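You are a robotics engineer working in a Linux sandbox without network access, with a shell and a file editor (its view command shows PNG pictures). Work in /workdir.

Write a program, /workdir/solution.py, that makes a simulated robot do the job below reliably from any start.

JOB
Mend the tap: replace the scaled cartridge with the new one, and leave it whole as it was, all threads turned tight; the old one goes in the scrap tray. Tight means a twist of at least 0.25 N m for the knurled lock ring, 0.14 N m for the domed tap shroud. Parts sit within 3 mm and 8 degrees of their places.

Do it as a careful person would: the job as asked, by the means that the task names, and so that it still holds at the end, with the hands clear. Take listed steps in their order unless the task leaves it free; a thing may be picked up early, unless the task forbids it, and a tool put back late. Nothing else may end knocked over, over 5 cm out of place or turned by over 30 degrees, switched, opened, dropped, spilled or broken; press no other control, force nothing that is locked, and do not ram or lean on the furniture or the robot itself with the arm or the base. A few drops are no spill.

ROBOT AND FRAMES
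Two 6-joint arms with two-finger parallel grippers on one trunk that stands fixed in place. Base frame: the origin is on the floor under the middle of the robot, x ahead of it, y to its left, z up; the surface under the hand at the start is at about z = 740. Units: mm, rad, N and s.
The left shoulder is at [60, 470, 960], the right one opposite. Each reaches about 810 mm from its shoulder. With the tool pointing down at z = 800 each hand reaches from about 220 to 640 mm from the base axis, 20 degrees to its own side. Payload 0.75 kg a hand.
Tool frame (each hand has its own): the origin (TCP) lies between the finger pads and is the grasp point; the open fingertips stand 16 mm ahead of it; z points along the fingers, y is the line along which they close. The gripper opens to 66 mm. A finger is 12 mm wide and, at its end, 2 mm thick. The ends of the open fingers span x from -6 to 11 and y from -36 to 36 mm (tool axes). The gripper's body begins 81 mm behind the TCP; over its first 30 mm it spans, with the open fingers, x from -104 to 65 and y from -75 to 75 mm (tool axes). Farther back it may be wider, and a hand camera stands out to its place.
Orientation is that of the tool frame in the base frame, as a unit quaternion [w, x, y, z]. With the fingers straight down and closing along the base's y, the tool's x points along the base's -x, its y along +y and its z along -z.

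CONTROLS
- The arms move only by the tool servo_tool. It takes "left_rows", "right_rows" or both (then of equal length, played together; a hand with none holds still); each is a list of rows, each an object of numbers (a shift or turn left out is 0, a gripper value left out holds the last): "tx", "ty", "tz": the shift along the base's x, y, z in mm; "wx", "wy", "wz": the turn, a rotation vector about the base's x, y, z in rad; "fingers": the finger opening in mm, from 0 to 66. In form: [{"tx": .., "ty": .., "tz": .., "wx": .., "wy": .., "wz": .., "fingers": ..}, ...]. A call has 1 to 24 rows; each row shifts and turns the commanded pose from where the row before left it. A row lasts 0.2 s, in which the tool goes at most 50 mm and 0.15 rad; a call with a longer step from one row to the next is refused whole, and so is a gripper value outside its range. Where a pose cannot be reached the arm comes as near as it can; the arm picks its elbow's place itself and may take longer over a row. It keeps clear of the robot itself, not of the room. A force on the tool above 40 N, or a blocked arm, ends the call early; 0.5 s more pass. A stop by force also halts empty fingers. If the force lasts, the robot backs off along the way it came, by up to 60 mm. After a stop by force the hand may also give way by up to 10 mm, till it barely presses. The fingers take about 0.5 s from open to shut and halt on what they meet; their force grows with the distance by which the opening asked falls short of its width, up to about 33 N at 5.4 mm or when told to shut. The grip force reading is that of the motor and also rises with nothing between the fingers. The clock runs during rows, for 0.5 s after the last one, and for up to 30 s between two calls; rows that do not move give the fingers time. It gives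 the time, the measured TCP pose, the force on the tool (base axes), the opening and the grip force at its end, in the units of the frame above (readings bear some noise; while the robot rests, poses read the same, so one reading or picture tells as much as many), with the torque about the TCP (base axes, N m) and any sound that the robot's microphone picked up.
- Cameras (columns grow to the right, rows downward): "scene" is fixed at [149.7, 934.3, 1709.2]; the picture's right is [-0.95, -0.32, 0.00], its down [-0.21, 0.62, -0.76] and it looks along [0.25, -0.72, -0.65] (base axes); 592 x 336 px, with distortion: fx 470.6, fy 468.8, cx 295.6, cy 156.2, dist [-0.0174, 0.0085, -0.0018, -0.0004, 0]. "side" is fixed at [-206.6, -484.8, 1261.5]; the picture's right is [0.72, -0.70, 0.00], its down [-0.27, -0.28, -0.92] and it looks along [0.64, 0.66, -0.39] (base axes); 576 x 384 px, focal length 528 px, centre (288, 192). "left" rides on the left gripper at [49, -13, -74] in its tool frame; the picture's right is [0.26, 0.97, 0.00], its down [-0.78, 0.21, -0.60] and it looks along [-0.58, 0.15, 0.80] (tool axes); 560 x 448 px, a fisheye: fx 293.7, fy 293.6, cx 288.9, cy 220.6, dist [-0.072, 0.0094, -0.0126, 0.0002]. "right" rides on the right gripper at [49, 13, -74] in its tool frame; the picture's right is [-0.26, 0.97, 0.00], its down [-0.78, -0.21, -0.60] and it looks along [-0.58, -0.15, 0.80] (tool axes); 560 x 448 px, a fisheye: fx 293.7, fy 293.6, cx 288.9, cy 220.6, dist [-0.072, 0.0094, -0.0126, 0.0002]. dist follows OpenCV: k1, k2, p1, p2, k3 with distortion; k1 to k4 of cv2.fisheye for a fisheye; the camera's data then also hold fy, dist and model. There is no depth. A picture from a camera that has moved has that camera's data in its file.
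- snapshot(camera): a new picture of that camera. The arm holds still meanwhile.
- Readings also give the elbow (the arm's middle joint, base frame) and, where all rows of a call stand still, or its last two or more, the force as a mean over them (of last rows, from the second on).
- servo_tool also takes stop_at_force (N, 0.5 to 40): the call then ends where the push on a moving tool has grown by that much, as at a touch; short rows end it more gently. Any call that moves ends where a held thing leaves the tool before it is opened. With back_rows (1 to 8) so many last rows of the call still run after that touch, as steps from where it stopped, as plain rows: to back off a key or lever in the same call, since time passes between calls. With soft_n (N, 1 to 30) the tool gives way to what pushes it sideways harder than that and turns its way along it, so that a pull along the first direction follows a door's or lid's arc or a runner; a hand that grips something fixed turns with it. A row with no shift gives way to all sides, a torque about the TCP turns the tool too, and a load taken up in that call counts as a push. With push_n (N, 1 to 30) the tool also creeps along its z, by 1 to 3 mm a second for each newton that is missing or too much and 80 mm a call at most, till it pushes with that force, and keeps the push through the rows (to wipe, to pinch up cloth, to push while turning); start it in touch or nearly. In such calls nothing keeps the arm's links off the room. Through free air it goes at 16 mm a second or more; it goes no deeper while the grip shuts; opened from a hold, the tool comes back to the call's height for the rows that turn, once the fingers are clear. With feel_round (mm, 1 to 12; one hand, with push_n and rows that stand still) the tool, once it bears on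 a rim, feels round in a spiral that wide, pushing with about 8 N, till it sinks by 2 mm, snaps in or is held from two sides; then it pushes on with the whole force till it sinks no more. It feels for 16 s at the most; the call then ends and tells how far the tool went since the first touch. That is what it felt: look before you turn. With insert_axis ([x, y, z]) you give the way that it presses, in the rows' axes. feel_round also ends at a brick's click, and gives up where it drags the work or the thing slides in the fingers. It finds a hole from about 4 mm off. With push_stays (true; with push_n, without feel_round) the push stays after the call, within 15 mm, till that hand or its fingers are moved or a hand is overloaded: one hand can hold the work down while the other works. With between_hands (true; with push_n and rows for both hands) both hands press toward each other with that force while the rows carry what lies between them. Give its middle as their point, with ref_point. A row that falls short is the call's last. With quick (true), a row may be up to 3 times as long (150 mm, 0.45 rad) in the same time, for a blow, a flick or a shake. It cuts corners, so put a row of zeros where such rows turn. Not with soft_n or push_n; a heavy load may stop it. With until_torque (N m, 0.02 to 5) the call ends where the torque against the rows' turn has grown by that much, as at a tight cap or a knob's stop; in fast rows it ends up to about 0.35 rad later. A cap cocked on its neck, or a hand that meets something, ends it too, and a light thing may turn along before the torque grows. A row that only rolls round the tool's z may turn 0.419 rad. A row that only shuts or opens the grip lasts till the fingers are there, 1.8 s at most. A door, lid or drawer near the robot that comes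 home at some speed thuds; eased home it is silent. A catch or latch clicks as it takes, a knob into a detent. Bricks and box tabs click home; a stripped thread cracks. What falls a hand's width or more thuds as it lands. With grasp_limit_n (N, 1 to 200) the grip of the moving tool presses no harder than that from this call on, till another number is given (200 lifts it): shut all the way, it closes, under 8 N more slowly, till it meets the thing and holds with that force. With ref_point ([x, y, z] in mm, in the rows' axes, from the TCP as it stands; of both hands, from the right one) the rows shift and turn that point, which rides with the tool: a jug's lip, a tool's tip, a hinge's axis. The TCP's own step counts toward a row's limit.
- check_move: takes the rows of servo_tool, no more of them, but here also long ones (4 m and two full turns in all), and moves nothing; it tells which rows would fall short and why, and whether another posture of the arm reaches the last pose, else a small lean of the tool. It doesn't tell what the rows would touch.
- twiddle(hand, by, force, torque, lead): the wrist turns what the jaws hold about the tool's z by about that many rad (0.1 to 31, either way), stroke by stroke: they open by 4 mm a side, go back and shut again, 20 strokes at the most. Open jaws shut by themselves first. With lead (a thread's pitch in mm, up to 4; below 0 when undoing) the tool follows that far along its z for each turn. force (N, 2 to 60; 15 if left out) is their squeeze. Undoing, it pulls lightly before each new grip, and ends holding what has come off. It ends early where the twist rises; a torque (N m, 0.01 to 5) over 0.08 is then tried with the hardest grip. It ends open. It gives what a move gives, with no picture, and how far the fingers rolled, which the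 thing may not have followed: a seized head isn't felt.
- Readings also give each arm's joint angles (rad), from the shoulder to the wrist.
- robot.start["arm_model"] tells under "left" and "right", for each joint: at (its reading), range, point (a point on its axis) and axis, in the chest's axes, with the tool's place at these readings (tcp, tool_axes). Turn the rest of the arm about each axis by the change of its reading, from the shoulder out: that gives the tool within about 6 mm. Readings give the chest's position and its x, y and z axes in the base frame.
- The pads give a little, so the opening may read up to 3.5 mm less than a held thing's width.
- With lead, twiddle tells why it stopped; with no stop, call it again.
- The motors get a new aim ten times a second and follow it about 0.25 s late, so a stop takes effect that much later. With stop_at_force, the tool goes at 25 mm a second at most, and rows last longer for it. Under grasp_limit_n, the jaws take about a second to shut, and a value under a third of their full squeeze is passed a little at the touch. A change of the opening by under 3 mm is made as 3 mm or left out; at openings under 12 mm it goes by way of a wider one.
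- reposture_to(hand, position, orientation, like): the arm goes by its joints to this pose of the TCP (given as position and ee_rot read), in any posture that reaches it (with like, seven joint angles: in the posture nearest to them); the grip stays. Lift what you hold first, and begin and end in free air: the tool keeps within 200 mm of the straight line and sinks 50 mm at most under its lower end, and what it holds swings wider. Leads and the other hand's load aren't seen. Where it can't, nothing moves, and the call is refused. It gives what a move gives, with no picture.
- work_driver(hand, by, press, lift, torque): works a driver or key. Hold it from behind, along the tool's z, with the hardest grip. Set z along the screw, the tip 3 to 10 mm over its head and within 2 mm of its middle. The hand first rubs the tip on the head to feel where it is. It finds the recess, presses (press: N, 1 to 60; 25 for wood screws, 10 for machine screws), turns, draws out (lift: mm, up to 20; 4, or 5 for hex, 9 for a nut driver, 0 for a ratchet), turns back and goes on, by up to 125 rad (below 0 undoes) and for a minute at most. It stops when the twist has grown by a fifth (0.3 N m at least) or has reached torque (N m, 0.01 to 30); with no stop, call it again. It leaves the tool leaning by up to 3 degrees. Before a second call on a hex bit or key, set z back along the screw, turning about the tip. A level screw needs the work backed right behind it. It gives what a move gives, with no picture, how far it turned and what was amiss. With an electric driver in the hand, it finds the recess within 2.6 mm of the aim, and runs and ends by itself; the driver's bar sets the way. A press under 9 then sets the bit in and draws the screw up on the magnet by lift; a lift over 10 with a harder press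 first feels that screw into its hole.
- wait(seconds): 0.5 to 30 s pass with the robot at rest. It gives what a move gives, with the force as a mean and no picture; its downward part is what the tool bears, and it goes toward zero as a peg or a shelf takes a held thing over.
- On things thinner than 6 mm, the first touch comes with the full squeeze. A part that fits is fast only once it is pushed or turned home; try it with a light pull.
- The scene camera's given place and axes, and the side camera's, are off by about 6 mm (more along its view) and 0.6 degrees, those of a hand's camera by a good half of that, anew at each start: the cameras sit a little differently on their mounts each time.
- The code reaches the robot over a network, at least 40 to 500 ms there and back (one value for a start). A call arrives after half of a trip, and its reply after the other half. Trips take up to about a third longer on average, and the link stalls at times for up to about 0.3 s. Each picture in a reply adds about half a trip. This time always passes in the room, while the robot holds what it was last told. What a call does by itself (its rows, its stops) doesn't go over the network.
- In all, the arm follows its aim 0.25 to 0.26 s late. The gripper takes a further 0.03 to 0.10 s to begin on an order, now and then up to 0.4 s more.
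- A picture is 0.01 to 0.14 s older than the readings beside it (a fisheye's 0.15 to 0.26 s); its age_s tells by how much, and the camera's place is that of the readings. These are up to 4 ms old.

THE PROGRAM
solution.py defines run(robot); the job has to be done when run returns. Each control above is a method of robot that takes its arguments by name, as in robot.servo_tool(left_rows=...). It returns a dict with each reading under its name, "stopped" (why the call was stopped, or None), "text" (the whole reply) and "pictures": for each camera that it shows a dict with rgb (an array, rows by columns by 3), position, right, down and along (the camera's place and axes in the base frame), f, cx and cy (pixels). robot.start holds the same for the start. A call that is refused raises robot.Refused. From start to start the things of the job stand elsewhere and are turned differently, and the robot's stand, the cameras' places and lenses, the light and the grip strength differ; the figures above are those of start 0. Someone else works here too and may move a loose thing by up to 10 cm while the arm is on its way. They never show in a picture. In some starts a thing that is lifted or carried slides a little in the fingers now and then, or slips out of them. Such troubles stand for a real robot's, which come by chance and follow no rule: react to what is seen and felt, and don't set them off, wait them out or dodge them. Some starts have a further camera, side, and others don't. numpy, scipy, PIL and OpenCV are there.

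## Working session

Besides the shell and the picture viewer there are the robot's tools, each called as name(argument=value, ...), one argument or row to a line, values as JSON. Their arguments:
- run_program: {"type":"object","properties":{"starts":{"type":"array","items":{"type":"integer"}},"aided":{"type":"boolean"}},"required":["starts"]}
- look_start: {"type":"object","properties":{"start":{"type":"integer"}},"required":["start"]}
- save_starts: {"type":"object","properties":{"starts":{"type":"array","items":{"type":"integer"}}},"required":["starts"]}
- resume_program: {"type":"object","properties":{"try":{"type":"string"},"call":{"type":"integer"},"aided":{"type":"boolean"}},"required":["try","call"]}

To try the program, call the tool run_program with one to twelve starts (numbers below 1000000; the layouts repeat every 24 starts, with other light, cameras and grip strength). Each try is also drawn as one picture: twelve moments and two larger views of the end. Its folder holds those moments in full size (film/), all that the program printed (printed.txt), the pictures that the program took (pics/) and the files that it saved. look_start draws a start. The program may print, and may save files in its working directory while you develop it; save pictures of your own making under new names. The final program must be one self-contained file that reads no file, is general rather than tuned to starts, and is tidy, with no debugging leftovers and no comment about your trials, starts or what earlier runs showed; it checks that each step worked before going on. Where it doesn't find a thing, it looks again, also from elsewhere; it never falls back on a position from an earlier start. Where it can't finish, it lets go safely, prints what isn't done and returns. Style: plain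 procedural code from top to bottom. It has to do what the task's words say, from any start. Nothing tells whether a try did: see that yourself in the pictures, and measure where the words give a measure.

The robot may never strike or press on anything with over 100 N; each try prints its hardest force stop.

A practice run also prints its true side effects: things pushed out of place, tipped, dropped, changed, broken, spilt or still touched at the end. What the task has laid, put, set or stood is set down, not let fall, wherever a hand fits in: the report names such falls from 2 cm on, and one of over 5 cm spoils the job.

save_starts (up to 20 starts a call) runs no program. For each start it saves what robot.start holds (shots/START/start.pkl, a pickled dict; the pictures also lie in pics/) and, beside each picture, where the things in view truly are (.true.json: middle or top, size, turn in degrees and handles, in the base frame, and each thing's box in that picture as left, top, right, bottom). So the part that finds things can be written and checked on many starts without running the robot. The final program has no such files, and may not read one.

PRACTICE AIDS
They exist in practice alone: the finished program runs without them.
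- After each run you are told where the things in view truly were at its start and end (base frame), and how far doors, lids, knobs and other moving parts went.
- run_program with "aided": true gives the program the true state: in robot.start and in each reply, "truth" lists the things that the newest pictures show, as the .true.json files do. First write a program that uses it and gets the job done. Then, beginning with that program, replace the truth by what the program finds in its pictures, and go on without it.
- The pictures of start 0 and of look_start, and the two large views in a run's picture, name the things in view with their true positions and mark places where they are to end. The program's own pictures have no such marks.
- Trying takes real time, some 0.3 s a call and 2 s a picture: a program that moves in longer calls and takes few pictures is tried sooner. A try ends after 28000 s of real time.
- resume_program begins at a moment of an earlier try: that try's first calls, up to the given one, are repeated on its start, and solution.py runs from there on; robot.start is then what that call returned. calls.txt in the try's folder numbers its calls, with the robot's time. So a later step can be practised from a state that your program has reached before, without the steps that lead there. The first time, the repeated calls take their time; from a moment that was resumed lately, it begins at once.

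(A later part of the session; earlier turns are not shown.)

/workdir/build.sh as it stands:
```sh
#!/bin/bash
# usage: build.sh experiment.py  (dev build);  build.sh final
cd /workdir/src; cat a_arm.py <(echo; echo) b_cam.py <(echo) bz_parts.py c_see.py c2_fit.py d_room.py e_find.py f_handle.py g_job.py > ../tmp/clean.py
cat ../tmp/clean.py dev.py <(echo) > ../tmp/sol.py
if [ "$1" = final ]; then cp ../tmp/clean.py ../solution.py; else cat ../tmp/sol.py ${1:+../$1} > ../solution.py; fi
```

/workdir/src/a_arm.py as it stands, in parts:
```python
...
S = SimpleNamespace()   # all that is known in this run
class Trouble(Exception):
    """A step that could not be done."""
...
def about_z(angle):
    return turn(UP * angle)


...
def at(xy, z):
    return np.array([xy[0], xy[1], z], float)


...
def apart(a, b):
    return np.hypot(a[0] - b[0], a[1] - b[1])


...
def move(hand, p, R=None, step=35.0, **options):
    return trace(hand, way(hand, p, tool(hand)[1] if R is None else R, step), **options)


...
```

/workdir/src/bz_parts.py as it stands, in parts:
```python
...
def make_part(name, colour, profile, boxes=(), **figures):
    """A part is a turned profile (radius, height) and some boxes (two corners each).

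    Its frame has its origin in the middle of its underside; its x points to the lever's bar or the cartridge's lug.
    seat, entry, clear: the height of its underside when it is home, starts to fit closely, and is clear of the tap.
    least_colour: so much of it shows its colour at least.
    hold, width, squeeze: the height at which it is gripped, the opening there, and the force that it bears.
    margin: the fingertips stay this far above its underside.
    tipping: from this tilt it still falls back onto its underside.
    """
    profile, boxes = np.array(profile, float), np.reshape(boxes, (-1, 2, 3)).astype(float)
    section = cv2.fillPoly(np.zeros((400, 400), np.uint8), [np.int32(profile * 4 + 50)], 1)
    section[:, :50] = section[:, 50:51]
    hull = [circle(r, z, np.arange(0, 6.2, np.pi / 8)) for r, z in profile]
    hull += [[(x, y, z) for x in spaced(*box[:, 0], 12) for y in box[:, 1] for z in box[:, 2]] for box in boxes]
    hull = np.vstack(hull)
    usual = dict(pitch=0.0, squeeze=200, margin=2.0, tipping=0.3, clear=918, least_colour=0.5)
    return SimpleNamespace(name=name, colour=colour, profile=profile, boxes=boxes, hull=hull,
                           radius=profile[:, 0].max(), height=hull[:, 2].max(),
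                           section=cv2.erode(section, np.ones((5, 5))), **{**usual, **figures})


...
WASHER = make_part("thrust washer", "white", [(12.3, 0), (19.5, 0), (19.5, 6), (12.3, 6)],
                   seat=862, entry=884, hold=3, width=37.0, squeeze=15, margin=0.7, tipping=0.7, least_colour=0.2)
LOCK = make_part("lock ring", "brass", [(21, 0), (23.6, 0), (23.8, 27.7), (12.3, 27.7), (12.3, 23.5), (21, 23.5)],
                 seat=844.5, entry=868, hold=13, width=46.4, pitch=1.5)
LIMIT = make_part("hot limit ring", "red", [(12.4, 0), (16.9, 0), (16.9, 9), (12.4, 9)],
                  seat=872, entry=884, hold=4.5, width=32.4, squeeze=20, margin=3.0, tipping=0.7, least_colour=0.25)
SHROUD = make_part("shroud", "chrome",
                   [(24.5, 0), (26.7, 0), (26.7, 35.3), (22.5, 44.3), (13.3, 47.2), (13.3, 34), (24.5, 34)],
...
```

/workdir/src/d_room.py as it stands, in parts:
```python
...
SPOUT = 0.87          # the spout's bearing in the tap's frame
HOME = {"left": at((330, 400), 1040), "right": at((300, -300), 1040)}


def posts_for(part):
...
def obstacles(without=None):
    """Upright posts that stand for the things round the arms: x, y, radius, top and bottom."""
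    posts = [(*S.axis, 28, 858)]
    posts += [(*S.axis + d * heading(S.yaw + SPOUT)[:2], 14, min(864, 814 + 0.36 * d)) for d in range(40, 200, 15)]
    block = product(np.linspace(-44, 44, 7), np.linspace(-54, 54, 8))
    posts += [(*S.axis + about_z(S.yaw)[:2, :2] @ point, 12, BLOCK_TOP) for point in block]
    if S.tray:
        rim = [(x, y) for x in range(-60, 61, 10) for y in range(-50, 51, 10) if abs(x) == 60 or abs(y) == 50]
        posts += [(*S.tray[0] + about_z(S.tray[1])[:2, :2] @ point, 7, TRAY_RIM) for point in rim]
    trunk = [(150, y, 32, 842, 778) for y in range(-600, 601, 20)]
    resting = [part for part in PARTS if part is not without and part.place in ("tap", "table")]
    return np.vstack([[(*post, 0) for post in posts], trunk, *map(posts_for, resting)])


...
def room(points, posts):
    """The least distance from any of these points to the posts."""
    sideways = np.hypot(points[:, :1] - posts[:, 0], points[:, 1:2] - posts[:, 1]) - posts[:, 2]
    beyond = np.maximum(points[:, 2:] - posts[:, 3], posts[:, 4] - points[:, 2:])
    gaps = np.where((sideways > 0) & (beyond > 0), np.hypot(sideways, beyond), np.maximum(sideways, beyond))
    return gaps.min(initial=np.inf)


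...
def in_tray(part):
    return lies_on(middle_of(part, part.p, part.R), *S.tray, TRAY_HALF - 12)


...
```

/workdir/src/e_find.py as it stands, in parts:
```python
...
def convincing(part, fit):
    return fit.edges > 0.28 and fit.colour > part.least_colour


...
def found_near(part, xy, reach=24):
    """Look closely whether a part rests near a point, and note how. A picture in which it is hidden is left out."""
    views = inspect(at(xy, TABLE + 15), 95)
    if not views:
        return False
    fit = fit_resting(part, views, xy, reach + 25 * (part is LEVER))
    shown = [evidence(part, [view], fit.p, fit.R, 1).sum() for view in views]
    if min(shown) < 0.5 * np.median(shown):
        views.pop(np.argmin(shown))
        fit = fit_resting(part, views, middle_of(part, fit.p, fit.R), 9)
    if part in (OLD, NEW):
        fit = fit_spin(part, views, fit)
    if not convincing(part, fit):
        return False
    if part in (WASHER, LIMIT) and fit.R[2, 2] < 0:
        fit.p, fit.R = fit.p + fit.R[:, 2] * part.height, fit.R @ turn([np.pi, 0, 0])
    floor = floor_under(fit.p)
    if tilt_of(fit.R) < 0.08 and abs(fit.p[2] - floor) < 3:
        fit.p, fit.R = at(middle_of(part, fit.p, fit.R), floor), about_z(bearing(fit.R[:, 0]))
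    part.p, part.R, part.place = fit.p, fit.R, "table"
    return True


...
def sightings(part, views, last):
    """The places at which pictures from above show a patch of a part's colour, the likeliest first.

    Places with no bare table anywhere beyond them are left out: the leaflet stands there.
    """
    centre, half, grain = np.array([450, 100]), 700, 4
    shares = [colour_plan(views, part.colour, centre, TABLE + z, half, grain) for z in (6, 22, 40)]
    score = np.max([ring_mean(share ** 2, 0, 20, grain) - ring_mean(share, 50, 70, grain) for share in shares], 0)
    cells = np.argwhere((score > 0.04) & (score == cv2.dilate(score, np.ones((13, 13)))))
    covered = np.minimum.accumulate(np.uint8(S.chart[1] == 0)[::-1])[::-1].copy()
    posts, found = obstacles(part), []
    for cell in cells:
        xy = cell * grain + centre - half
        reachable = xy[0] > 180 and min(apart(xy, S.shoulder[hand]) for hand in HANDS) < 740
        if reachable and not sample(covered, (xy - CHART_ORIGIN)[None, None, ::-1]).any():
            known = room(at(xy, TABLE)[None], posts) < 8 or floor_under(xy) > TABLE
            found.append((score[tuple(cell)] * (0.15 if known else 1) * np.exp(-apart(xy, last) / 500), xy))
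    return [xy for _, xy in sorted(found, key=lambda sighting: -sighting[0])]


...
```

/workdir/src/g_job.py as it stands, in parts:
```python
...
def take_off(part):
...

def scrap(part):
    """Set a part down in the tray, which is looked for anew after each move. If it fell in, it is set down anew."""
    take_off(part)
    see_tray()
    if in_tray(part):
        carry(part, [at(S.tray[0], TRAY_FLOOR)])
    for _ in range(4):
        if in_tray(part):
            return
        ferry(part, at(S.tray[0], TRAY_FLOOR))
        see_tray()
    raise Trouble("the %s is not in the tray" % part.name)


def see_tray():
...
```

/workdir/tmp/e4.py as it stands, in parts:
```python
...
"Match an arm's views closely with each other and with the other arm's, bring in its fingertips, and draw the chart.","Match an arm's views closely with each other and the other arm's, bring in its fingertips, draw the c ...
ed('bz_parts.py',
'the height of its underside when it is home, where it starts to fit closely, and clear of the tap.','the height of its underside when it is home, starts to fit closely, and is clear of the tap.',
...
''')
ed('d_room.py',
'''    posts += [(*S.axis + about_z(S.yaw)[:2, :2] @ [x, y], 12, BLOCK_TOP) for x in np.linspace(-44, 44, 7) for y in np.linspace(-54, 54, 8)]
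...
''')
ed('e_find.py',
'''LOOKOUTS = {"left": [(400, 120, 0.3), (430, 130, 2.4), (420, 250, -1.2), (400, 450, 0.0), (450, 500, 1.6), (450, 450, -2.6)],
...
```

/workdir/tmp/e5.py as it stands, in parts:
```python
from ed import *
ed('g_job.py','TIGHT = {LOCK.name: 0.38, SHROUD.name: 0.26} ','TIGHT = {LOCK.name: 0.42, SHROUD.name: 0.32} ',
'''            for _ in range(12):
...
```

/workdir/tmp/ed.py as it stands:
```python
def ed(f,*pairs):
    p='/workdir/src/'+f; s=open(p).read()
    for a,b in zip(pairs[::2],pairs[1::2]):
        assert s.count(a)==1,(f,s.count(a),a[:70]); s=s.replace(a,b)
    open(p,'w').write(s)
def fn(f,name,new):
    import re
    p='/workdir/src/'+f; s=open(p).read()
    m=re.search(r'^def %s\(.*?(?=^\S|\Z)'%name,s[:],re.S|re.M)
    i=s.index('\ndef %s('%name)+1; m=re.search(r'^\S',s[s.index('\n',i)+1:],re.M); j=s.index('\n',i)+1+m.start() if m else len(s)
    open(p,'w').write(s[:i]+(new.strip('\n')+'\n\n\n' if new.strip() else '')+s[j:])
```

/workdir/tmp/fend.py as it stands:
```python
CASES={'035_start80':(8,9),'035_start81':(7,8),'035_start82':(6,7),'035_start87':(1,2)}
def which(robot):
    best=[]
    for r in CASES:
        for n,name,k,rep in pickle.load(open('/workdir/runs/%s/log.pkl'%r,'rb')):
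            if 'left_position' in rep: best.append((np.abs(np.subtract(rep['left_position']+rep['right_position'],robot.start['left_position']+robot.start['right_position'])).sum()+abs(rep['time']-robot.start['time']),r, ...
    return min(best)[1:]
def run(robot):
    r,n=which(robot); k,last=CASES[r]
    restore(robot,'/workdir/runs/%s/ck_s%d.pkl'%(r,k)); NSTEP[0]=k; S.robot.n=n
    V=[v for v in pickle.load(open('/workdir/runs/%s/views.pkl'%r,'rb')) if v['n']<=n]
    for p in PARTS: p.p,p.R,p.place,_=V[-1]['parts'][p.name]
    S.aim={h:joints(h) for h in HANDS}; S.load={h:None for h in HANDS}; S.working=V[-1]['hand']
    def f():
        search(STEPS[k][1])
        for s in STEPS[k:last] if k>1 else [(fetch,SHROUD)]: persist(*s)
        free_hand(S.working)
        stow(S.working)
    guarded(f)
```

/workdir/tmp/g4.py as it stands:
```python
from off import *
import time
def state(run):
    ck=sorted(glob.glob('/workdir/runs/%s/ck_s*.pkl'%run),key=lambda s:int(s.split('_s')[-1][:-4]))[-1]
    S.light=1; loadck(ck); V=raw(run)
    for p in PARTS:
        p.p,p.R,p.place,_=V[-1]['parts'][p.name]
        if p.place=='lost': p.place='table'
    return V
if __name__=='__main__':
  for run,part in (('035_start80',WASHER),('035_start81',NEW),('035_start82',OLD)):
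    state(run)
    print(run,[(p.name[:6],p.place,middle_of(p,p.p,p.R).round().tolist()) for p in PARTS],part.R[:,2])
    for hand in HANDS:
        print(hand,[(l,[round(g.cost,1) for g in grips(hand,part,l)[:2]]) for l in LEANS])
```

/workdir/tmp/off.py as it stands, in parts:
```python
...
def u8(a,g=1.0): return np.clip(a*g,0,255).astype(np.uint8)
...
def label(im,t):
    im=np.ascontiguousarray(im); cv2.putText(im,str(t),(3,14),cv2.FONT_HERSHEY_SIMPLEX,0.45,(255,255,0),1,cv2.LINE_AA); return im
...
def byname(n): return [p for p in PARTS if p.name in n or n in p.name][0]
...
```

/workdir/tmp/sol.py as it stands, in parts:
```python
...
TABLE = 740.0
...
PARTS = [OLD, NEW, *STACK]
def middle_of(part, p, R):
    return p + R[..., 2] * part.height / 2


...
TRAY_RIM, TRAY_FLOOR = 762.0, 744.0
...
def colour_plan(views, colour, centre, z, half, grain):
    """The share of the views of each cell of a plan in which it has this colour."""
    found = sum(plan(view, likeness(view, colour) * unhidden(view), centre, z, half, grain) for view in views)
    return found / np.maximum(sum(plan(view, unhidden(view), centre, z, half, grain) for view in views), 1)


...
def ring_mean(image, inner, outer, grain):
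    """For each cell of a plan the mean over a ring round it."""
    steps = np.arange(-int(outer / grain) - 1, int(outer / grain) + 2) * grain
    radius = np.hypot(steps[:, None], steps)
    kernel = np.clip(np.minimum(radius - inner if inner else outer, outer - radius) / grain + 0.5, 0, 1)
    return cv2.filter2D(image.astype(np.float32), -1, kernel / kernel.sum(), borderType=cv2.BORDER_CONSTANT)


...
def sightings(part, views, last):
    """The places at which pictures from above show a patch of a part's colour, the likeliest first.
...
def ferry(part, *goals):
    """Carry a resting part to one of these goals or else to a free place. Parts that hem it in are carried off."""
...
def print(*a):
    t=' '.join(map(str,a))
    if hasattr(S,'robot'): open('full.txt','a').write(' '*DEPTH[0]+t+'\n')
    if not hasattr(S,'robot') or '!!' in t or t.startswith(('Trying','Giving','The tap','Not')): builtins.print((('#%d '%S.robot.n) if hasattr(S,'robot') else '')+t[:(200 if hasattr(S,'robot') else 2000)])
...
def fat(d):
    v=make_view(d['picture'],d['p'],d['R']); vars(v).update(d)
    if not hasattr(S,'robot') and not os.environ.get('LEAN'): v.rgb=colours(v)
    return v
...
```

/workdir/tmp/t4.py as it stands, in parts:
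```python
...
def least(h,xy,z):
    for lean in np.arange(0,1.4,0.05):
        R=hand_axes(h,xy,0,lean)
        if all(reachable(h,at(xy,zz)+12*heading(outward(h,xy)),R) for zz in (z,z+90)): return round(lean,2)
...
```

```bash
cd /workdir && grep -n "found_near\|search\|drop\|!!" runs/042_start94/full.txt | tail -50; cat src/b_cam.py
```

```text
78:   search(scaled cartridge) #488
79:    found_near(scaled cartridge, [523. -36. 764.]) #488
80:     fit found_near scaled cartridge v42 OK e 0.45 c 0.92 mid [526.1 -36.8 760.9] tilt 91.3 moved [ 3.2 -0.5 -3.4] | true d [-1.7 -0.9 -0.9] tilt 90
81:   !!  at table [  11. -166.   21.] tilt 91 90
85: found_near(new cartridge, [361. 115. 740.], 9) #499
86:  fit found_near new cartridge v45 OK e 0.49 c 0.87 mid [360.6 115.2 778.9] tilt 0.0 moved [ 0.  -0.1 -0.1] | true d [-0.6  0.8  0.1] tilt 0 dyaw 0
101: !! drop thrust w [-25. 113. 108.]
105:search(thrust washer) #595
106: found_near(thrust washer, [490 244]) #617
107:  fit found_near thrust washer v61 OK e 0.80 c 0.92 mid [490.2 243.4 743.4] tilt 0.7 moved [  -0.3    2.3 -107.4] | true d [ 0.1  0.3 -0.4] tilt 0
108:!!  at table [-25. 114.   3.] tilt 0 0
159: !! drop shroud [-10.  13. 188.]
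162:search(shroud) #930
164: found_near(shroud, [194 304]) #962
165:  fit found_near shroud v98 OK e 0.34 c 0.56 mid [174.4 335.3 765.3] tilt 87.0 moved [-330.8  193.4 -192.2] | true d [ 268.6 -115.1   -2.3] tilt 180
166:!!  at table [-341.  206.   25.] tilt 87 180
173:search(shroud) #976
174: found_near(shroud, [174. 335. 765.]) #976
175:  fit found_near shroud v101 NO e 0.27 c 0.43 mid [170.5 353.3 766.2] tilt 98.2 moved [-4.  18.1  0.8] | true d [ 272.6 -133.1   -3.2] tilt 180
176: found_near(shroud, [194 288]) #1008
177:  fit found_near shroud v110 NO e 0.26 c 0.42 mid [170.3 308.3 767.2] tilt 97.6 moved [ -4.2 -27.    1.9] | true d [272.8 -88.   -4.2] tilt 180
178: found_near(shroud, [194 404]) #1018
179:  fit found_near shroud v113 NO e 0.26 c 0.58 mid [175.2 409.1 764.7] tilt 86.9 moved [ 0.7 73.8 -0.6] | true d [ 267.9 -188.8   -1.7] tilt 180
180: found_near(shroud, [194 436]) #1030
181:  fit found_near shroud v116 OK e 0.29 c 0.61 mid [189.1 446.7 774.4] tilt 64.1 moved [ 14.7 111.4   9. ] | true d [ 254.  -226.5  -11.4] tilt 180
182:!!  at table [-326.  317.   34.] tilt 64 180
191:search(shroud) #1050
192: found_near(shroud, [189. 447. 774.]) #1050
193:  fit found_near shroud v120 NO e 0.22 c 0.62 mid [177.2 463.6 765. ] tilt 83.4 moved [-11.9  16.9  -9.4] | true d [ 265.9 -243.4   -2. ] tilt 180
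194: found_near(shroud, [182 464]) #1082
195:  fit found_near shroud v129 NO e 0.25 c 0.60 mid [186.3 485.8 773. ] tilt 70.5 moved [-2.8 39.1 -1.4] | true d [ 256.8 -265.6  -10. ] tilt 180
196: found_near(shroud, [194 420]) #1095
197:  fit found_near shroud v132 OK e 0.45 c 0.68 mid [188.1 439.9 773.7] tilt 65.3 moved [-1.  -6.8 -0.7] | true d [ 255.  -219.6  -10.7] tilt 180
198:!!  at table [-327.  310.   34.] tilt 65 180
207:search(shroud) #1116
208: found_near(shroud, [188. 440. 774.]) #1116
209:  fit found_near shroud v136 OK e 0.39 c 0.68 mid [188.3 451.6 773.3] tilt 64.9 moved [ 0.2 11.7 -0.4] | true d [ 254.8 -231.4  -10.3] tilt 180
210:!!  at table [-327.  322.   33.] tilt 65 180
219:search(shroud) #1136
220: found_near(shroud, [188. 452. 773.]) #1136
221:  fit found_near shroud v140 NO e 0.22 c 0.63 mid [177.1 468.  765.4] tilt 83.6 moved [-11.2  16.4  -7.8] | true d [ 265.9 -247.7   -2.4] tilt 180
222: found_near(shroud, [194 424]) #1169
223:  fit found_near shroud v149 OK e 0.44 c 0.68 mid [188.  446.1 773.5] tilt 65.3 moved [-0.3 -5.4  0.2] | true d [ 255.1 -225.9  -10.5] tilt 180
224:!!  at table [-327.  317.   33.] tilt 65 180
233:search(shroud) #1188
234: found_near(shroud, [188. 446. 773.]) #1188
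235:  fit found_near shroud v153 NO e 0.23 c 0.62 mid [188.8 461.9 773. ] tilt 63.9 moved [ 0.8 15.8 -0.5] | true d [ 254.3 -241.7  -10. ] tilt 180
236: found_near(shroud, [194 424]) #1221
237:  fit found_near shroud v162 OK e 0.45 c 0.68 mid [188.3 446.3 773.5] tilt 64.8 moved [ 0.3  0.2 -0. ] | true d [ 254.8 -226.1  -10.5] tilt 180
238:!!  at table [-327.  317.   33.] tilt 65 180
# ---------------------------------------------------------------- cameras
TABLE_COLOUR = np.float32([100, 145, 150])
CHART_ORIGIN = np.array([160, -380])     # the chart of the table's pattern has one pixel a mm
CHART_SIZE = (600, 980)
ERROR_SPREAD = np.r_[20, 15, 15, 50, 40, 50, [4] * 3, [7] * 3, 15, 15, 5, 8, 8, 1]


def given_pose(picture):
    u, _, v = np.linalg.svd(np.array([picture["right"], picture["down"], picture["along"]], float).T)
    return np.array(picture["position"], float), u @ v


def camera_pose(hand, q, errors):
    p, R = true_pose(hand, q, errors)
    offset, axes = S.mount[hand]
    return p + R @ (offset + errors[6:9]), R @ turn(errors[9:12] / 1000) @ axes


def lens(picture, points):
    """Pixels of points that are given in the camera's axes."""
    x, y, z = np.moveaxis(np.asarray(points, float), -1, 0)
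    k = picture.get("dist", np.zeros(5))
    if picture.get("model") == "fisheye":
        radius = np.hypot(x, y) + 1e-9
        angle = np.minimum(np.arctan2(radius, z), 1.3)
        scale = angle * np.polyval([k[3], k[2], k[1], k[0], 1], angle ** 2) / radius
    else:
        z = np.maximum(z, 1)
        scale = np.polyval([k[1], k[0], 1], np.minimum((x * x + y * y) / z ** 2, 2)) / z
    return np.stack([picture["f"] * x * scale + picture["cx"],
                     picture.get("fy", picture["f"]) * y * scale + picture["cy"]], -1)


def project(view, points):
    return lens(view.picture, (np.asarray(points, float) - view.p) @ view.R)


def sample(image, pixels, outside=0.0):
    """Values of an image at a two-dimensional array of pixels."""
    pixels = pixels.astype(np.float32)
    return cv2.remap(image, pixels[..., 0], pixels[..., 1], cv2.INTER_LINEAR, borderValue=(outside,) * 3)


def blur(image, sigma):
    return cv2.GaussianBlur(image.astype(np.float32), (0, 0), sigma)


def make_view(picture, p, R):
    """A picture with its pose, where it shows the bare table, and the gains that give the table its usual colour."""
    pixels = blur(picture["rgb"], 2)[::3, ::3].reshape(-1, 3) + 1
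    pixels = pixels[pixels.sum(1) > 0.6 * np.percentile(pixels.sum(1), 75)]
    pixels = pixels[abs(np.log(pixels[:, 2] / pixels[:, 1])) < 0.25]
    teal = np.log(pixels[:, 1] * pixels[:, 2] / pixels[:, 0] ** 2) / 2
    gains = TABLE_COLOUR / np.median(pixels[teal > np.percentile(teal, 90) - 0.15], 0)
    r, g, b = np.moveaxis(np.log((blur(picture["rgb"] * gains, 1.5) + 3) / (TABLE_COLOUR + 3)), -1, 0)
    other = (abs(r - (g + b) / 2) > 0.2) | (abs(b - g) > 0.1) | (g < -0.6) | (g > 0.4)
    _, labels, stats, _ = cv2.connectedComponentsWithStats(other.astype(np.uint8))
    specks = (stats[:, cv2.CC_STAT_AREA] < 80)[labels]
    bare = cv2.erode(np.uint8(~other | specks), np.ones((7, 7)), borderType=cv2.BORDER_CONSTANT, borderValue=0)
    return SimpleNamespace(picture=picture, p=p, R=R, gains=gains, bare=bare, maps={})


def colours(view):
    return view.picture["rgb"] * view.gains


def snap(hand):
    picture = S.robot.snapshot(camera=hand)["pictures"][hand]
    p, R = given_pose(picture)
    if hand not in S.mount:
        tcp, axes = read_pose(hand)
        S.mount[hand] = ((p - tcp) @ axes, axes.T @ R)
    offset, axes = S.mount[hand]
    q = inverse(hand, p - R @ axes.T @ offset, R @ axes.T, joints(hand))
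    view = make_view(picture, *camera_pose(hand, q, S.errors[hand]))
    view.hand, view.q, view.opening = hand, q, width_of(hand)
    return view


# ---------------------------------------------------------------- the table's pattern as a ruler
def table_pixels(view):
    """For each cell of the chart its pixel in the view, and how finely the view resolves it."""
    cells = np.stack(np.meshgrid(*(np.arange(0, n, 4) + 1.5 for n in CHART_SIZE), indexing="ij"), -1) + CHART_ORIGIN
    local = (np.dstack([cells, np.full(cells.shape[:2], TABLE)]) - view.p) @ view.R
    distance = np.linalg.norm(local, axis=2)
    grain = distance ** 2 / (view.p[2] - TABLE) / view.picture["f"]
    fineness = (local[..., 2] > 0.5 * distance) * (grain < 2.4) / (0.6 + grain ** 2)
    return (cv2.resize(a.astype(np.float32), CHART_SIZE[::-1]) for a in (lens(view.picture, local), fineness))


def table_pattern(view):
    """The mottling of the bare table as seen from above, and a weight for each cell."""
    pixels, fineness = table_pixels(view)
    mask = ((sample(np.float32(view.bare), pixels) > 0.9) & (fineness > 0.05)).astype(np.float32)
    grey = sample(blur(np.log(colours(view) @ np.float32([0.5, 0.3, 0.2]) + 5), 0.5), pixels) * mask
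    fine, broad = (blur(grey, sigma) / (blur(mask, sigma) + 1e-4) for sigma in (1.2, 5))
    return np.clip(fine - broad, -0.05, 0.08) * mask, fineness * mask


def match_patterns(first, second, reach, half=16, spacing=20):
    """Pairs of table points at which two patterns show the same patch."""
    shared = cv2.blur(((first[1] > 0) & (second[1] > 0)).astype(np.float32), (2 * half + 1,) * 2)
    wide, pairs = half + reach, []
    for i, j in np.argwhere(shared[wide:-wide:spacing, wide:-wide:spacing] > 0.93) * spacing + wide:
        score = cv2.matchTemplate(second[0][i - wide:i + wide + 1, j - wide:j + wide + 1],
                                  first[0][i - half:i + half + 1, j - half:j + half + 1], cv2.TM_CCOEFF_NORMED)
        a, b = np.unravel_index(score.argmax(), score.shape)
        if score[a, b] < 0.5 or not (0 < a < 2 * reach and 0 < b < 2 * reach):
            continue
        shift = [k - reach + (s[2] - s[0]) / (2 * (2 * s[1] - s[0] - s[2]) + 1e-9)
                 for k, s in ((a, score[a - 1:a + 2, b]), (b, score[a, b - 1:b + 2]))]
        pairs.append([[i, j], [i + shift[0], j + shift[1]]])
    pairs = np.reshape(pairs, (-1, 2, 2)) + CHART_ORIGIN
    return np.dstack([pairs, np.full((len(pairs), 2), TABLE)])


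def on_table(p, R, rays):
    rays = rays @ R.T
    return (p + rays * (TABLE - p[2]) / rays[:, 2:])[:, :2]


def robust_fit(misfit, prior, start, scales):
    """Least squares in which misfits beyond a scale, which shrinks from round to round, count little."""
    x = np.array(start, float)
    for scale in scales:
        r = np.r_[misfit(x), prior(x)]
        slopes = np.array([np.r_[misfit(x + step), prior(x + step)] - r for step in np.eye(len(x)) * 1e-3]).T * 1e3
        weight = 1 / (1 + (r / scale) ** 2)
        weight[len(r) - len(prior(x)):] = 1
        x -= np.linalg.solve(slopes.T @ (slopes * weight[:, None]) + 1e-9 * np.eye(len(x)), slopes.T @ (weight * r))
    return x


def tie_views(view, others, reach, count=4):
    """Lines of sight to the same table points, between a view and those that overlap it most."""
    pattern = table_pattern(view)
    candidates, ties = ((other, table_pattern(other)) for other in others), []
    for other, second in nlargest(count, candidates, key=lambda pair: np.count_nonzero(pattern[1] * pair[1][1])):
        pairs = match_patterns(pattern, second, reach, spacing=28)
        ties.append((view, other, (pairs[:, 0] - view.p) @ view.R, (pairs[:, 1] - other.p) @ other.R))
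    return ties


def finger_edges(hand, views):
    """Lines of sight to the end edges of the open fingers, each with the side that it belongs to."""
    grey = blur(np.percentile([colours(view).mean(2) for view in views], 60, axis=0), 0.8)
    offset, axes = S.mount[hand]
    errors, found = S.errors[hand], []
    offset, axes = offset + errors[6:9], turn(errors[9:12] / 1000) @ axes
    for side in (-1, 1):
        x, y = np.meshgrid(np.linspace(1.5, 5.5, 5), side * np.arange(29, 38, 0.05), indexing="ij")
        rays = (np.dstack([x, y, np.full(x.shape, TIP)]) - offset) @ axes
        profile = sample(grey, lens(views[0].picture, rays)).mean(0)
        fall = np.clip(profile[:-8] - profile[8:], 0, None)
        fall = np.clip(fall - 0.6 * fall.max(), 0, None)
        found.append((side, rays[2, 4 + int(round(fall @ np.arange(len(fall)) / (fall.sum() + 1e-9)))]))
    return found


def tie_gaps(ties, poses):
    """How far apart tied lines of sight meet the table, if some views had these poses."""
    def hits(view, rays):
        return on_table(*poses.get(id(view), (view.p, view.R)), rays)

    return np.concatenate([hits(a, rays_a) - hits(b, rays_b) for a, b, rays_a, rays_b in ties]).ravel()


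def fit_errors(hand, views, ties, edges, scales):
    """Find the arm's errors from the table points that its views share."""
    def misfit(errors):
        return tie_gaps(ties, {id(view): camera_pose(hand, view.q, errors) for view in views})

    def prior(errors):
        offset, axes = S.mount[hand][0] + errors[6:9], turn(errors[9:12] / 1000) @ S.mount[hand][1]
        gaps = [offset[1] + (axes @ ray)[1] * (TIP - offset[2]) / (axes @ ray)[2] - side * views[0].opening / 2
                for side, ray in edges]
        return np.r_[1.5 * errors / ERROR_SPREAD, 6 * np.array(gaps)]

    S.errors[hand] = robust_fit(misfit, prior, S.errors[hand], scales)
    for view in views:
        view.p, view.R = camera_pose(hand, view.q, S.errors[hand])


def survey(hand, poses):
    """Take pictures from these poses and refine the arm's errors with each."""
    views = [view for view in S.views if view.hand == hand]
    for p, R in poses:
        move(hand, p, R, rest=3)
        view = snap(hand)
        S.ties[hand] += tie_views(view, views, 26)
        S.views.append(view)
        views.append(view)
        if S.ties[hand]:
            fit_errors(hand, views, S.ties[hand], [], (10, 5, 3, 1.5, 1))


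def finish_survey(hand):
    """Match an arm's views closely with each other and the other arm's, bring in its fingertips, draw the chart."""
    views = [view for view in S.views if view.hand == hand]
    foreign = [view for view in S.views if view.hand != hand]
    for reach, far, scales in ((8, 45, (30, 15, 8, 4, 2, 1)), (4, 8, (2, 1, 0.5, 0.5))):
        own = [tie for view in views for tie in tie_views(view, [v for v in views if v is not view], reach)]
        shared = [tie for view in views for tie in tie_views(view, foreign, far, 2)]
        fit_errors(hand, views, own + shared, finger_edges(hand, views), scales)
    for ties in (own, shared) if foreign else (own,):
        agreeing = abs(tie_gaps(ties, {})) < 0.8
        if agreeing.sum() < max(100, 0.6 * len(agreeing)):
            raise Trouble("the %s arm could not be measured against the table" % hand)
    total, weights = sum(np.array([pattern * weight, weight]) for pattern, weight in map(table_pattern, S.views))
    S.chart = (total / (weights + 1e-9), weights)


def look(hand):
    """A new picture from the hand, once it is still, with its pose refined against the chart."""
    servo(hand, [{}])
    view = snap(hand)
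    pairs = match_patterns(table_pattern(view), S.chart, 7, spacing=14)
    if len(pairs) >= 8:
        rays = (pairs[:, 0] - view.p) @ view.R
        drift = robust_fit(
            lambda x: (on_table(view.p + x[:3], turn(x[3:] / 1000) @ view.R, rays) - pairs[:, 1, :2]).ravel(),
            lambda x: x * [1, 1, 1, 0.3, 0.3, 0.3], np.zeros(6), (3, 1, 0.5, 0.5))
        view.p, view.R = view.p + drift[:3], turn(drift[3:] / 1000) @ view.R
    return view


def begin(robot):
    S.robot, S.reading = robot, robot.start
    chest = np.array(robot.start["chest position"], float).round()
    S.shoulder = {hand: chest + robot.start["arm_model"][hand]["point"][1] for hand in HANDS}
    S.errors = {hand: np.zeros(18) for hand in HANDS}
    S.aim = {hand: joints(hand) for hand in HANDS}
    S.ties = {hand: [] for hand in HANDS}
    S.load = {hand: None for hand in HANDS}
    S.mount, S.views, S.working, S.tray, S.snapped = {}, [], "left", None, False
```

```bash
cd /workdir/tmp && cat > g14.py <<'EOF'
from g4 import *
V=state('042_start89')
views=[fat(V[i]) for i in range(157,163)]
print([v.tag for v in views],[v.p.round().tolist() for v in views])
ims=[]
for z in (0,6,22,40):
    sh=colour_plan(views,'chrome',np.array([350,250]),TABLE+z,300,2)
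    ims.append(label(np.dstack([u8(sh,255)]*3)[::-1,::-1],z))
a=np.hstack(ims)
b=np.hstack([cv2.resize(u8(v.rgb),(401,321)) for v in views[:3]])
b=np.pad(b,((0,0),(0,a.shape[1]-b.shape[1]),(0,0)))
Image.fromarray(np.vstack([a,b])).save('g1.png')
EOF
python g14.py
```

```text
['search shroud', 'search shroud', 'search shroud', 'search shroud', 'search shroud', 'search shroud'] [[351.0, 130.0, 1091.0], [449.0, 81.0, 1093.0], [413.0, 303.0, 1094.0], [349.0, 439.0, 1092.0], [471.0, 451.0, 1089.0], [486.0, 488.0, 1097.0]]
```

View /workdir/tmp/g1.png

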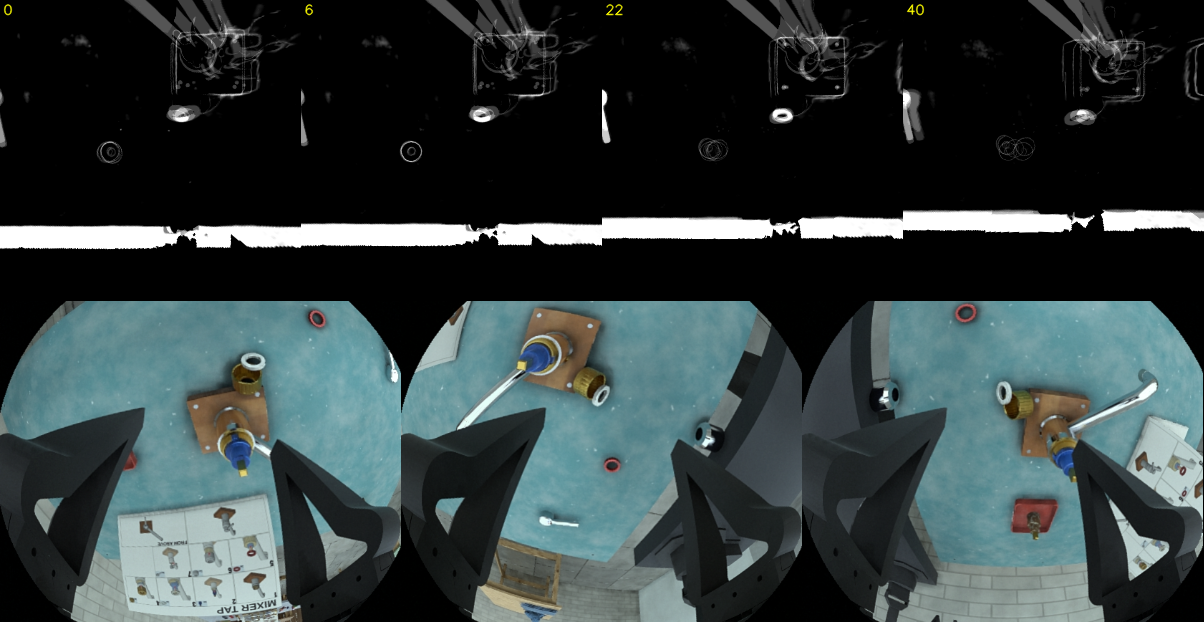

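```bash
cd /workdir/tmp && head -20 ../src/a_arm.py && python - <<'EOF'
from ed import *
ed('e_find.py',
'''    Places with no bare table anywhere beyond them are left out: the leaflet stands there.
''','''    The floor along the table's edge is left out, and so are places with no bare table beyond them: the leaflet's.
''',
'''    score = np.max([ring_mean(share ** 2''','''    shares = [abs(share - median_filter(share, (1, 75))) for share in shares]
    score = np.max([ring_mean(share ** 2''',
'''    if not convincing(part, fit):
        return False
    if part in (WASHER''','''    if not convincing(part, fit) or fit.edges < part.least_edges or room(fit.p + part.hull @ fit.R.T, TRUNK) < -7:
        return False
    if part in (WASHER''')
ed('d_room.py',
'''    trunk = [(150, y, 32, 842, 778) for y in range(-600, 601, 20)]
''','',
'''[[(*post, 0) for post in posts], trunk, *map''','''[[(*post, 0) for post in posts], TRUNK, *map''',
'''"right": at((300, -300), 1040)}
''','''"right": at((300, -300), 1040)}
TRUNK = np.array([(150, y, 32, 842, 778) for y in range(-600, 601, 20)])
''')
ed('bz_parts.py',
'''    least_colour: so much of it shows its colour at least.
''','''    least_colour, least_edges: so much of its colour shows at least, and of its edges when it lies free.
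''',
'''clear=918, least_colour=0.5)''','''clear=918, least_colour=0.5, least_edges=0.3)''',
'''margin=0.7, tipping=0.7, least_colour=0.2)''','''margin=0.7, tipping=0.7,
                   least_colour=0.2, least_edges=0.45)''',
'''margin=3.0, tipping=0.7, least_colour=0.25)''','''margin=3.0, tipping=0.7,
                  least_colour=0.25, least_edges=0.4)''')
fn('g_job.py','scrap','''
def scrap(part):
    """Set a part down in the tray, which is looked for anew after each move."""
    take_off(part)
    see_tray()
    for _ in range(4):
        if in_tray(part):
            return
        ferry(part, at(S.tray[0], TRAY_FLOOR))
        see_tray()
    raise Trouble("the %s is not in the tray" % part.name)
''')
EOF
```

```text
"""Mend the mixer tap: strip it, swap the cartridge, and build it up again.

Lengths are in mm and angles in rad. Poses are true ones: the program first
measures the errors of the arm and its camera against the pattern of the table.
"""
from heapq import nlargest
from itertools import combinations, product
from types import SimpleNamespace

import cv2
import numpy as np
from scipy.spatial.transform import Rotation

# ---------------------------------------------------------------- the robot
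HANDS = ("left", "right")
SIDE = {"left": -1, "right": 1}
TABLE = 740.0
UP = np.array([0.0, 0.0, 1.0])
DOWN = np.diag([-1.0, 1.0, -1.0])
LINKS = np.array([[0, 0, 0], [59.55, 0, 300], [300, 0, 0], [0, 0, 0], [0, 0, 0], [199.8, 0, 0]])
```

```bash
cd /workdir/tmp && python - <<'EOF'
from ed import *
ed('a_arm.py','import numpy as np\n','import numpy as np\nfrom scipy.ndimage import median_filter\n')
EOF
cd .. && ./build.sh && cd tmp && cat > g15.py <<'EOF'
from g4 import *
import re,time
# rank of the true place among the sightings for all recorded searches
for r in sorted(glob.glob('/workdir/runs/03[5-9]_start*')+glob.glob('/workdir/runs/04*_start*')):
    if not os.path.exists(r+'/base.pkl') or not glob.glob(r+'/ck_s*'): continue
    try: V=state(os.path.basename(r))
    except Exception as e: print(r,e); continue
    i=0
    while i<len(V):
        if V[i]['tag'].startswith('search') and V[i]['hand']=='left' and i+6<=len(V):
            part=byname(V[i]['part']); vs=V[i:i+6]
            for p in PARTS: p.p,p.R,p.place,_=vs[0]['parts'][p.name]
            t=[t for n,t in V[min(i+8,len(V)-1)]['truth'].items() if part.name in n]
            if t:
                c=np.array(t[0]['centre'],float); ta=min([(470,135),(520,135),(470,85)],key=lambda a:apart(a,S.axis)); c=at(S.axis,0)+about_z(S.yaw)@(c-[*ta,0])
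                t0=time.time(); s=sightings(part,[fat(v) for v in vs],middle_of(part,part.p,part.R))
                d=[round(apart(x,c)) for x in s]
                print(r[-11:],i,part.name[:8],c.round(),d[:7],'%.1fs'%(time.time()-t0))
            i+=6
        else: i+=1
EOF
LEAN=1 python g15.py 2>&1 | tail -80
```

```text
035_start80 3 lever [405. 414. 752.] [37, 377, 408, 371, 831, 387, 867] 0.6s
035_start80 17 hot limi [350. 213. 744.] [2, 283, 286] 0.6s
035_start80 49 thrust w [494. 218. 743.] [2, 138, 500, 533, 695, 826, 205] 0.5s
035_start81 3 lever [405. 258. 752.] [34, 571, 537, 557, 540, 526, 613] 0.5s
035_start81 16 lock rin [477. 148. 858.] [204, 123, 205] 0.5s
035_start81 50 new cart [335. 444. 803.] [152] 0.5s
035_start82 3 lever [416. 557. 752.] [34, 247, 293, 250, 231, 353, 215] 0.5s
035_start82 21 thrust w [413. 252. 743.] [1, 248, 314, 60, 798, 746, 773] 0.5s
035_start82 30 scaled c [483.   8. 758.] [774, 2, 111, 155, 172, 775, 85] 0.6s
035_start83 5 shroud [381. 277. 764.] [1, 532, 512, 525, 514, 292, 236] 0.5s
035_start83 25 scaled c [496. -88. 762.] [7, 876, 211, 262, 284, 874] 0.5s
035_start84 11 thrust w [451. 334. 743.] [2, 701, 226, 791, 75, 962, 836] 0.5s
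035_start84 20 scaled c [421.   4. 758.] [3, 784, 182, 84, 780] 0.5s
035_start84 66 shroud [420. 330. 767.] [3, 500, 464, 746, 703, 799, 845] 0.5s
035_start84 87 lever [345. 487. 752.] [33, 297, 326, 313, 343, 920, 375] 0.5s
035_start85 8 shroud [408. -57. 766.] [10, 861, 843, 841, 848, 209, 787] 0.5s
035_start85 17 hot limi [443. 265. 744.] [2, 352, 418, 437] 0.5s
035_start85 43 new cart [438. 120. 807.] [0] 0.5s
035_start86 41 lock rin [519. 394. 754.] [2, 643, 355, 587] 0.5s
035_start86 51 lock rin [515. 217. 882.] [78, 467, 183] 0.5s
035_start87 5 shroud [202. 461. 766.] [12, 320, 340, 950, 995, 1033, 396] 0.5s
035_start87 42 shroud [202. 461. 766.] [12, 320, 341, 945, 992, 1033, 1195] 0.5s
035_start87 79 shroud [202. 461. 766.] [12, 320, 343, 952, 995, 1033, 1193] 0.5s
035_start87 116 shroud [202. 461. 766.] [12, 320, 340, 945, 993, 1035, 396] 0.5s
035_start87 153 shroud [202. 461. 766.] [12, 320, 341, 947, 995, 1036, 1197] 0.5s
035_start87 190 shroud [202. 461. 766.] [12, 319, 344, 947, 995, 1038, 458] 0.5s
036_start87 0 shroud [202. 461. 766.] [15, 320, 941, 341, 988, 1195, 396] 0.5s
038_start87 0 shroud [202. 461. 766.] [12, 320, 947, 344, 992, 1193, 934] 0.5s
041_start87 0 shroud [202. 461. 766.] [12, 344, 320, 943, 988, 1197, 396] 0.5s
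042_start88 9 lock rin [478. 142. 858.] [239, 124, 13] 0.5s
042_start88 39 thrust w [343. 428. 743.] [196, 428, 337, 170, 462, 109, 901] 0.5s
042_start88 83 lever [421. 391. 752.] [34, 447, 412, 438, 405, 401, 253] 0.5s
042_start89 5 shroud [198. 188. 766.] [21, 598, 607, 284, 669, 649, 184] 0.5s
042_start89 42 shroud [198. 188. 766.] [23, 598, 607, 284, 638, 674, 451] 0.5s
042_start89 79 shroud [198. 188. 766.] [23, 598, 608, 637, 284, 674, 451] 0.5s
042_start89 96 lock rin [444. 174. 767.] [3, 174] 0.5s
042_start89 107 scaled c [345. -59. 759.] [3, 864, 214, 308, 344, 842] 0.5s
042_start89 119 scaled c [ 388. -121.  757.] [2, 913, 246, 342, 902] 0.5s
042_start89 145 thrust w [419. 191. 758.] [225, 371, 2, 308, 664, 771, 735] 0.5s
042_start89 157 shroud [198. 188. 766.] [23, 598, 605, 288, 638, 673, 188] 0.5s
042_start89 169 thrust w [419. 191. 758.] [225, 371, 2, 308, 769, 735, 712] 0.5s
042_start89 187 shroud [198. 188. 766.] [21, 598, 606, 284, 188, 674, 635] 0.5s
042_start89 209 thrust w [419. 191. 758.] [225, 371, 2, 771, 308, 735, 720] 0.5s
042_start90 9 lock rin [397. 384. 754.] [1, 371, 268] 0.5s
042_start90 25 scaled c [526. -82. 763.] [7, 867, 219, 98, 271, 280, 871] 0.5s
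042_start90 51 thrust w [491. 291. 743.] [1, 276, 105, 738, 832, 782, 872] 0.5s
042_start91 9 lock rin [387. 189. 754.] [3, 213, 393] 0.5s
042_start91 25 scaled c [487. -99. 761.] [883, 20, 210, 265, 283, 434, 885] 0.5s
042_start91 45 new cart [431. -58. 758.] [15] 0.5s
042_start92 18 scaled c [ 455. -129.  783.] [7, 39, 898, 125, 222, 256, 298] 0.5s
042_start93 8 shroud [391. 589. 767.] [7, 993, 216, 253, 199, 787, 242] 0.5s
042_start93 17 hot limi [409. 250. 744.] [2, 396, 347, 425] 0.5s
042_start93 31 thrust w [208. 176. 743.] [463, 2, 536, 610, 937, 427, 429] 0.5s
042_start93 53 new cart [370. 165. 779.] [1] 0.5s
042_start93 84 lock rin [ 400. 3299.   24.] [3545, 3273, 3489, 3180] 0.5s
042_start93 112 lock rin [ 400. 3299.   24.] [3545, 3273, 3489, 3180] 0.5s
042_start93 140 lock rin [ 400. 3299.   24.] [3545, 3273, 3180] 0.5s
042_start93 165 lock rin [ 400. 3299.   24.] [3545, 3273, 3489, 3180] 0.5s
042_start93 193 lock rin [ 400. 3299.   24.] [3545, 3273, 3404, 3489, 3180] 0.5s
042_start93 224 lock rin [ 400. 3299.   24.] [3273, 3545, 3180, 3489] 0.5s
042_start94 18 scaled c [526. -14. 761.] [797, 10, 192, 134, 802, 107] 0.5s
042_start94 53 thrust w [490. 244. 743.] [0, 122, 566, 628, 319, 232, 707] 0.5s
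042_start94 90 shroud [443. 220. 763.] [11, 488, 599, 573, 419, 572, 568] 0.5s
042_start94 102 shroud [443. 220. 763.] [599, 573, 11, 449, 485, 572, 568] 0.5s
042_start94 121 shroud [443. 220. 763.] [599, 572, 11, 568, 572, 488, 506] 0.5s
042_start94 141 shroud [443. 220. 763.] [599, 573, 11, 568, 572, 453, 488] 0.5s
042_start94 154 shroud [443. 220. 763.] [599, 573, 11, 572, 568, 451, 488] 0.5s
042_start95 11 thrust w [441. 362. 743.] [2, 710, 199, 855, 809, 206, 85] 0.5s
042_start95 39 thrust w [470. 249. 743.] [1, 686, 703, 311, 102, 893, 148] 0.5s
042_start95 61 hot limi [437. 149. 886.] [39, 264, 259] 0.4s
042_start95 74 hot limi [472. 279. 744.] [2, 368, 383] 0.4s
```

```bash
cd /workdir && tail -3 runs/042_start89/calls.txt; tail -3 runs/042_start94/calls.txt; tail -3 runs/042_start91/calls.txt; ls runs/042_start89/ck_s* runs/042_start94/ck_s* runs/042_start91/ck_s*; tail -12 runs/042_start89/full.txt;  tail -12 runs/042_start94/full.txt; tail -22 runs/042_start91/full.txt
```

```text
1234 2451.9 s servo_tool
1235 2453.0 s servo_tool
1236 2456.2 s servo_tool
1240 2515.7 s servo_tool
1241 2517.0 s servo_tool
1242 2519.7 s servo_tool
550 969.0 s servo_tool
551 969.9 s servo_tool
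552 973.9 s servo_tool
runs/042_start89/ck_s0.pkl
runs/042_start89/ck_s1.pkl
runs/042_start89/ck_s2.pkl
runs/042_start89/ck_s3.pkl
runs/042_start89/ck_s4.pkl
runs/042_start89/ck_s5.pkl
runs/042_start89/ck_s6.pkl
runs/042_start89/ck_s7.pkl
runs/042_start89/ck_s8.pkl
runs/042_start91/ck_s0.pkl
runs/042_start91/ck_s1.pkl
runs/042_start91/ck_s2.pkl
runs/042_start91/ck_s3.pkl
runs/042_start91/ck_s4.pkl
runs/042_start91/ck_s5.pkl
runs/042_start91/ck_s6.pkl
runs/042_start91/ck_s7.pkl
runs/042_start94/ck_s0.pkl
runs/042_start94/ck_s1.pkl
runs/042_start94/ck_s10.pkl
runs/042_start94/ck_s11.pkl
runs/042_start94/ck_s2.pkl
runs/042_start94/ck_s3.pkl
runs/042_start94/ck_s4.pkl
runs/042_start94/ck_s5.pkl
runs/042_start94/ck_s6.pkl
runs/042_start94/ck_s7.pkl
runs/042_start94/ck_s8.pkl
runs/042_start94/ck_s9.pkl
 take_off(thrust washer) #1230
 ferry(thrust washer) #1230
  carry(thrust washer, [[450. 310. 740.] [350.   0. 740.]]) #1230
Trying again: no hand can take hold of the thrust washer.
Giving up: no hand can take hold of the thrust washer.
free_hand(left) #1230
Not done: put on the thrust washer.
Not done: put on the lock ring.
Not done: put on the hot limit ring.
Not done: put on the shroud.
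Not done: put on the lever.
cpu 328 calls 1236 views 224 mem 381
put_on(shroud) #1231
 take_off(shroud) #1231
 ferry(shroud) #1231
  carry(shroud, [[380. 300. 740.] [350.   0. 740.]]) #1231
   pick_up(shroud, left lean -0.50 cost 2.2) #1231
    fit locate shroud v163 NO e 0.15 c 0.49 mid [183.  445.9 773.3] tilt 64.7 moved [-5.3 -0.4 -0.2] | true d [ 260.1 -225.7  -10.3] tilt 180
Trying again: the shroud is not where it was.
Giving up: the shroud is not where it was.
free_hand(left) #1236
Not done: put on the shroud.
Not done: put on the lever.
cpu 220 calls 1242 views 164 mem 316
 ferry(new cartridge) #532
  carry(new cartridge, [[340. 400. 740.] [350.   0. 740.]]) #532
Trying again: no hand can take hold of the new cartridge.
free_hand(right) #532
search(new cartridge) #536
 found_near(new cartridge, [430. -56. 757.]) #536
  fit found_near new cartridge v68 OK e 0.52 c 0.84 mid [430.1 -56.5 756.7] tilt 90.2 moved [ 0.1 -0.  -0.2] | true d [ 0.8 -1.7  1.3] tilt 90
!!  at table [ -40. -190.   17.] tilt 90 90
put_on(new cartridge) #546
 take_off(new cartridge) #546
 ferry(new cartridge) #546
  carry(new cartridge, [[340. 400. 740.] [350.   0. 740.]]) #546
Trying again: no hand can take hold of the new cartridge.
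Giving up: no hand can take hold of the new cartridge.
free_hand(right) #546
Not done: put on the new cartridge.
Not done: put on the thrust washer.
Not done: put on the lock ring.
Not done: put on the hot limit ring.
Not done: put on the shroud.
Not done: put on the lever.
cpu 142 calls 552 views 69 mem 227
```

```bash
cd /workdir && sed -i "1s/.*/CASES={'042_start89':(8,13),'042_start94':(11,13)}/" tmp/fend.py && ./build.sh tmp/fend.py && awk 'length>120' tmp/clean.py && python -m py_compile solution.py && echo ok
```

```text
ok
```

resume_program(
  try="042_start94",
  call=1242,
  aided=true,
)

```text
start 94: the program ran to its end; ended at 3407 s after 437 calls; force stops 1, the hardest at 40 N; side effects: tap cartridge old was dropped, not set down; picture: runs/043_start94/film.png
truly, at the start (base frame, mm): new cartridge middle [366.0, 121.0, 779.0], turned 140.0 degrees; domed tap shroud middle [520.0, 135.0, 864.0], turned -90.0 degrees; tap lever middle [484.0, 135.0, 902.0], turned -90.0 degrees; scrap tray top [529.0, -31.0, 744.0], turned -70.0 degrees; scrap tray middle [529.0, -31.0, 751.0], turned -70.0 degrees
truly, at the end (base frame, mm): new cartridge middle [518.0, 135.0, 865.0], turned -94.0 degrees; domed tap shroud middle [520.0, 135.0, 864.0], turned 145.0 degrees; tap lever middle [484.0, 135.0, 902.0], turned -90.0 degrees; scaled cartridge middle [531.0, -32.0, 760.0], turned -174.0 degrees; scrap tray top [530.0, -31.0, 744.0], turned -70.0 degrees
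#1549 Trying again: the lever is not where it was.
```

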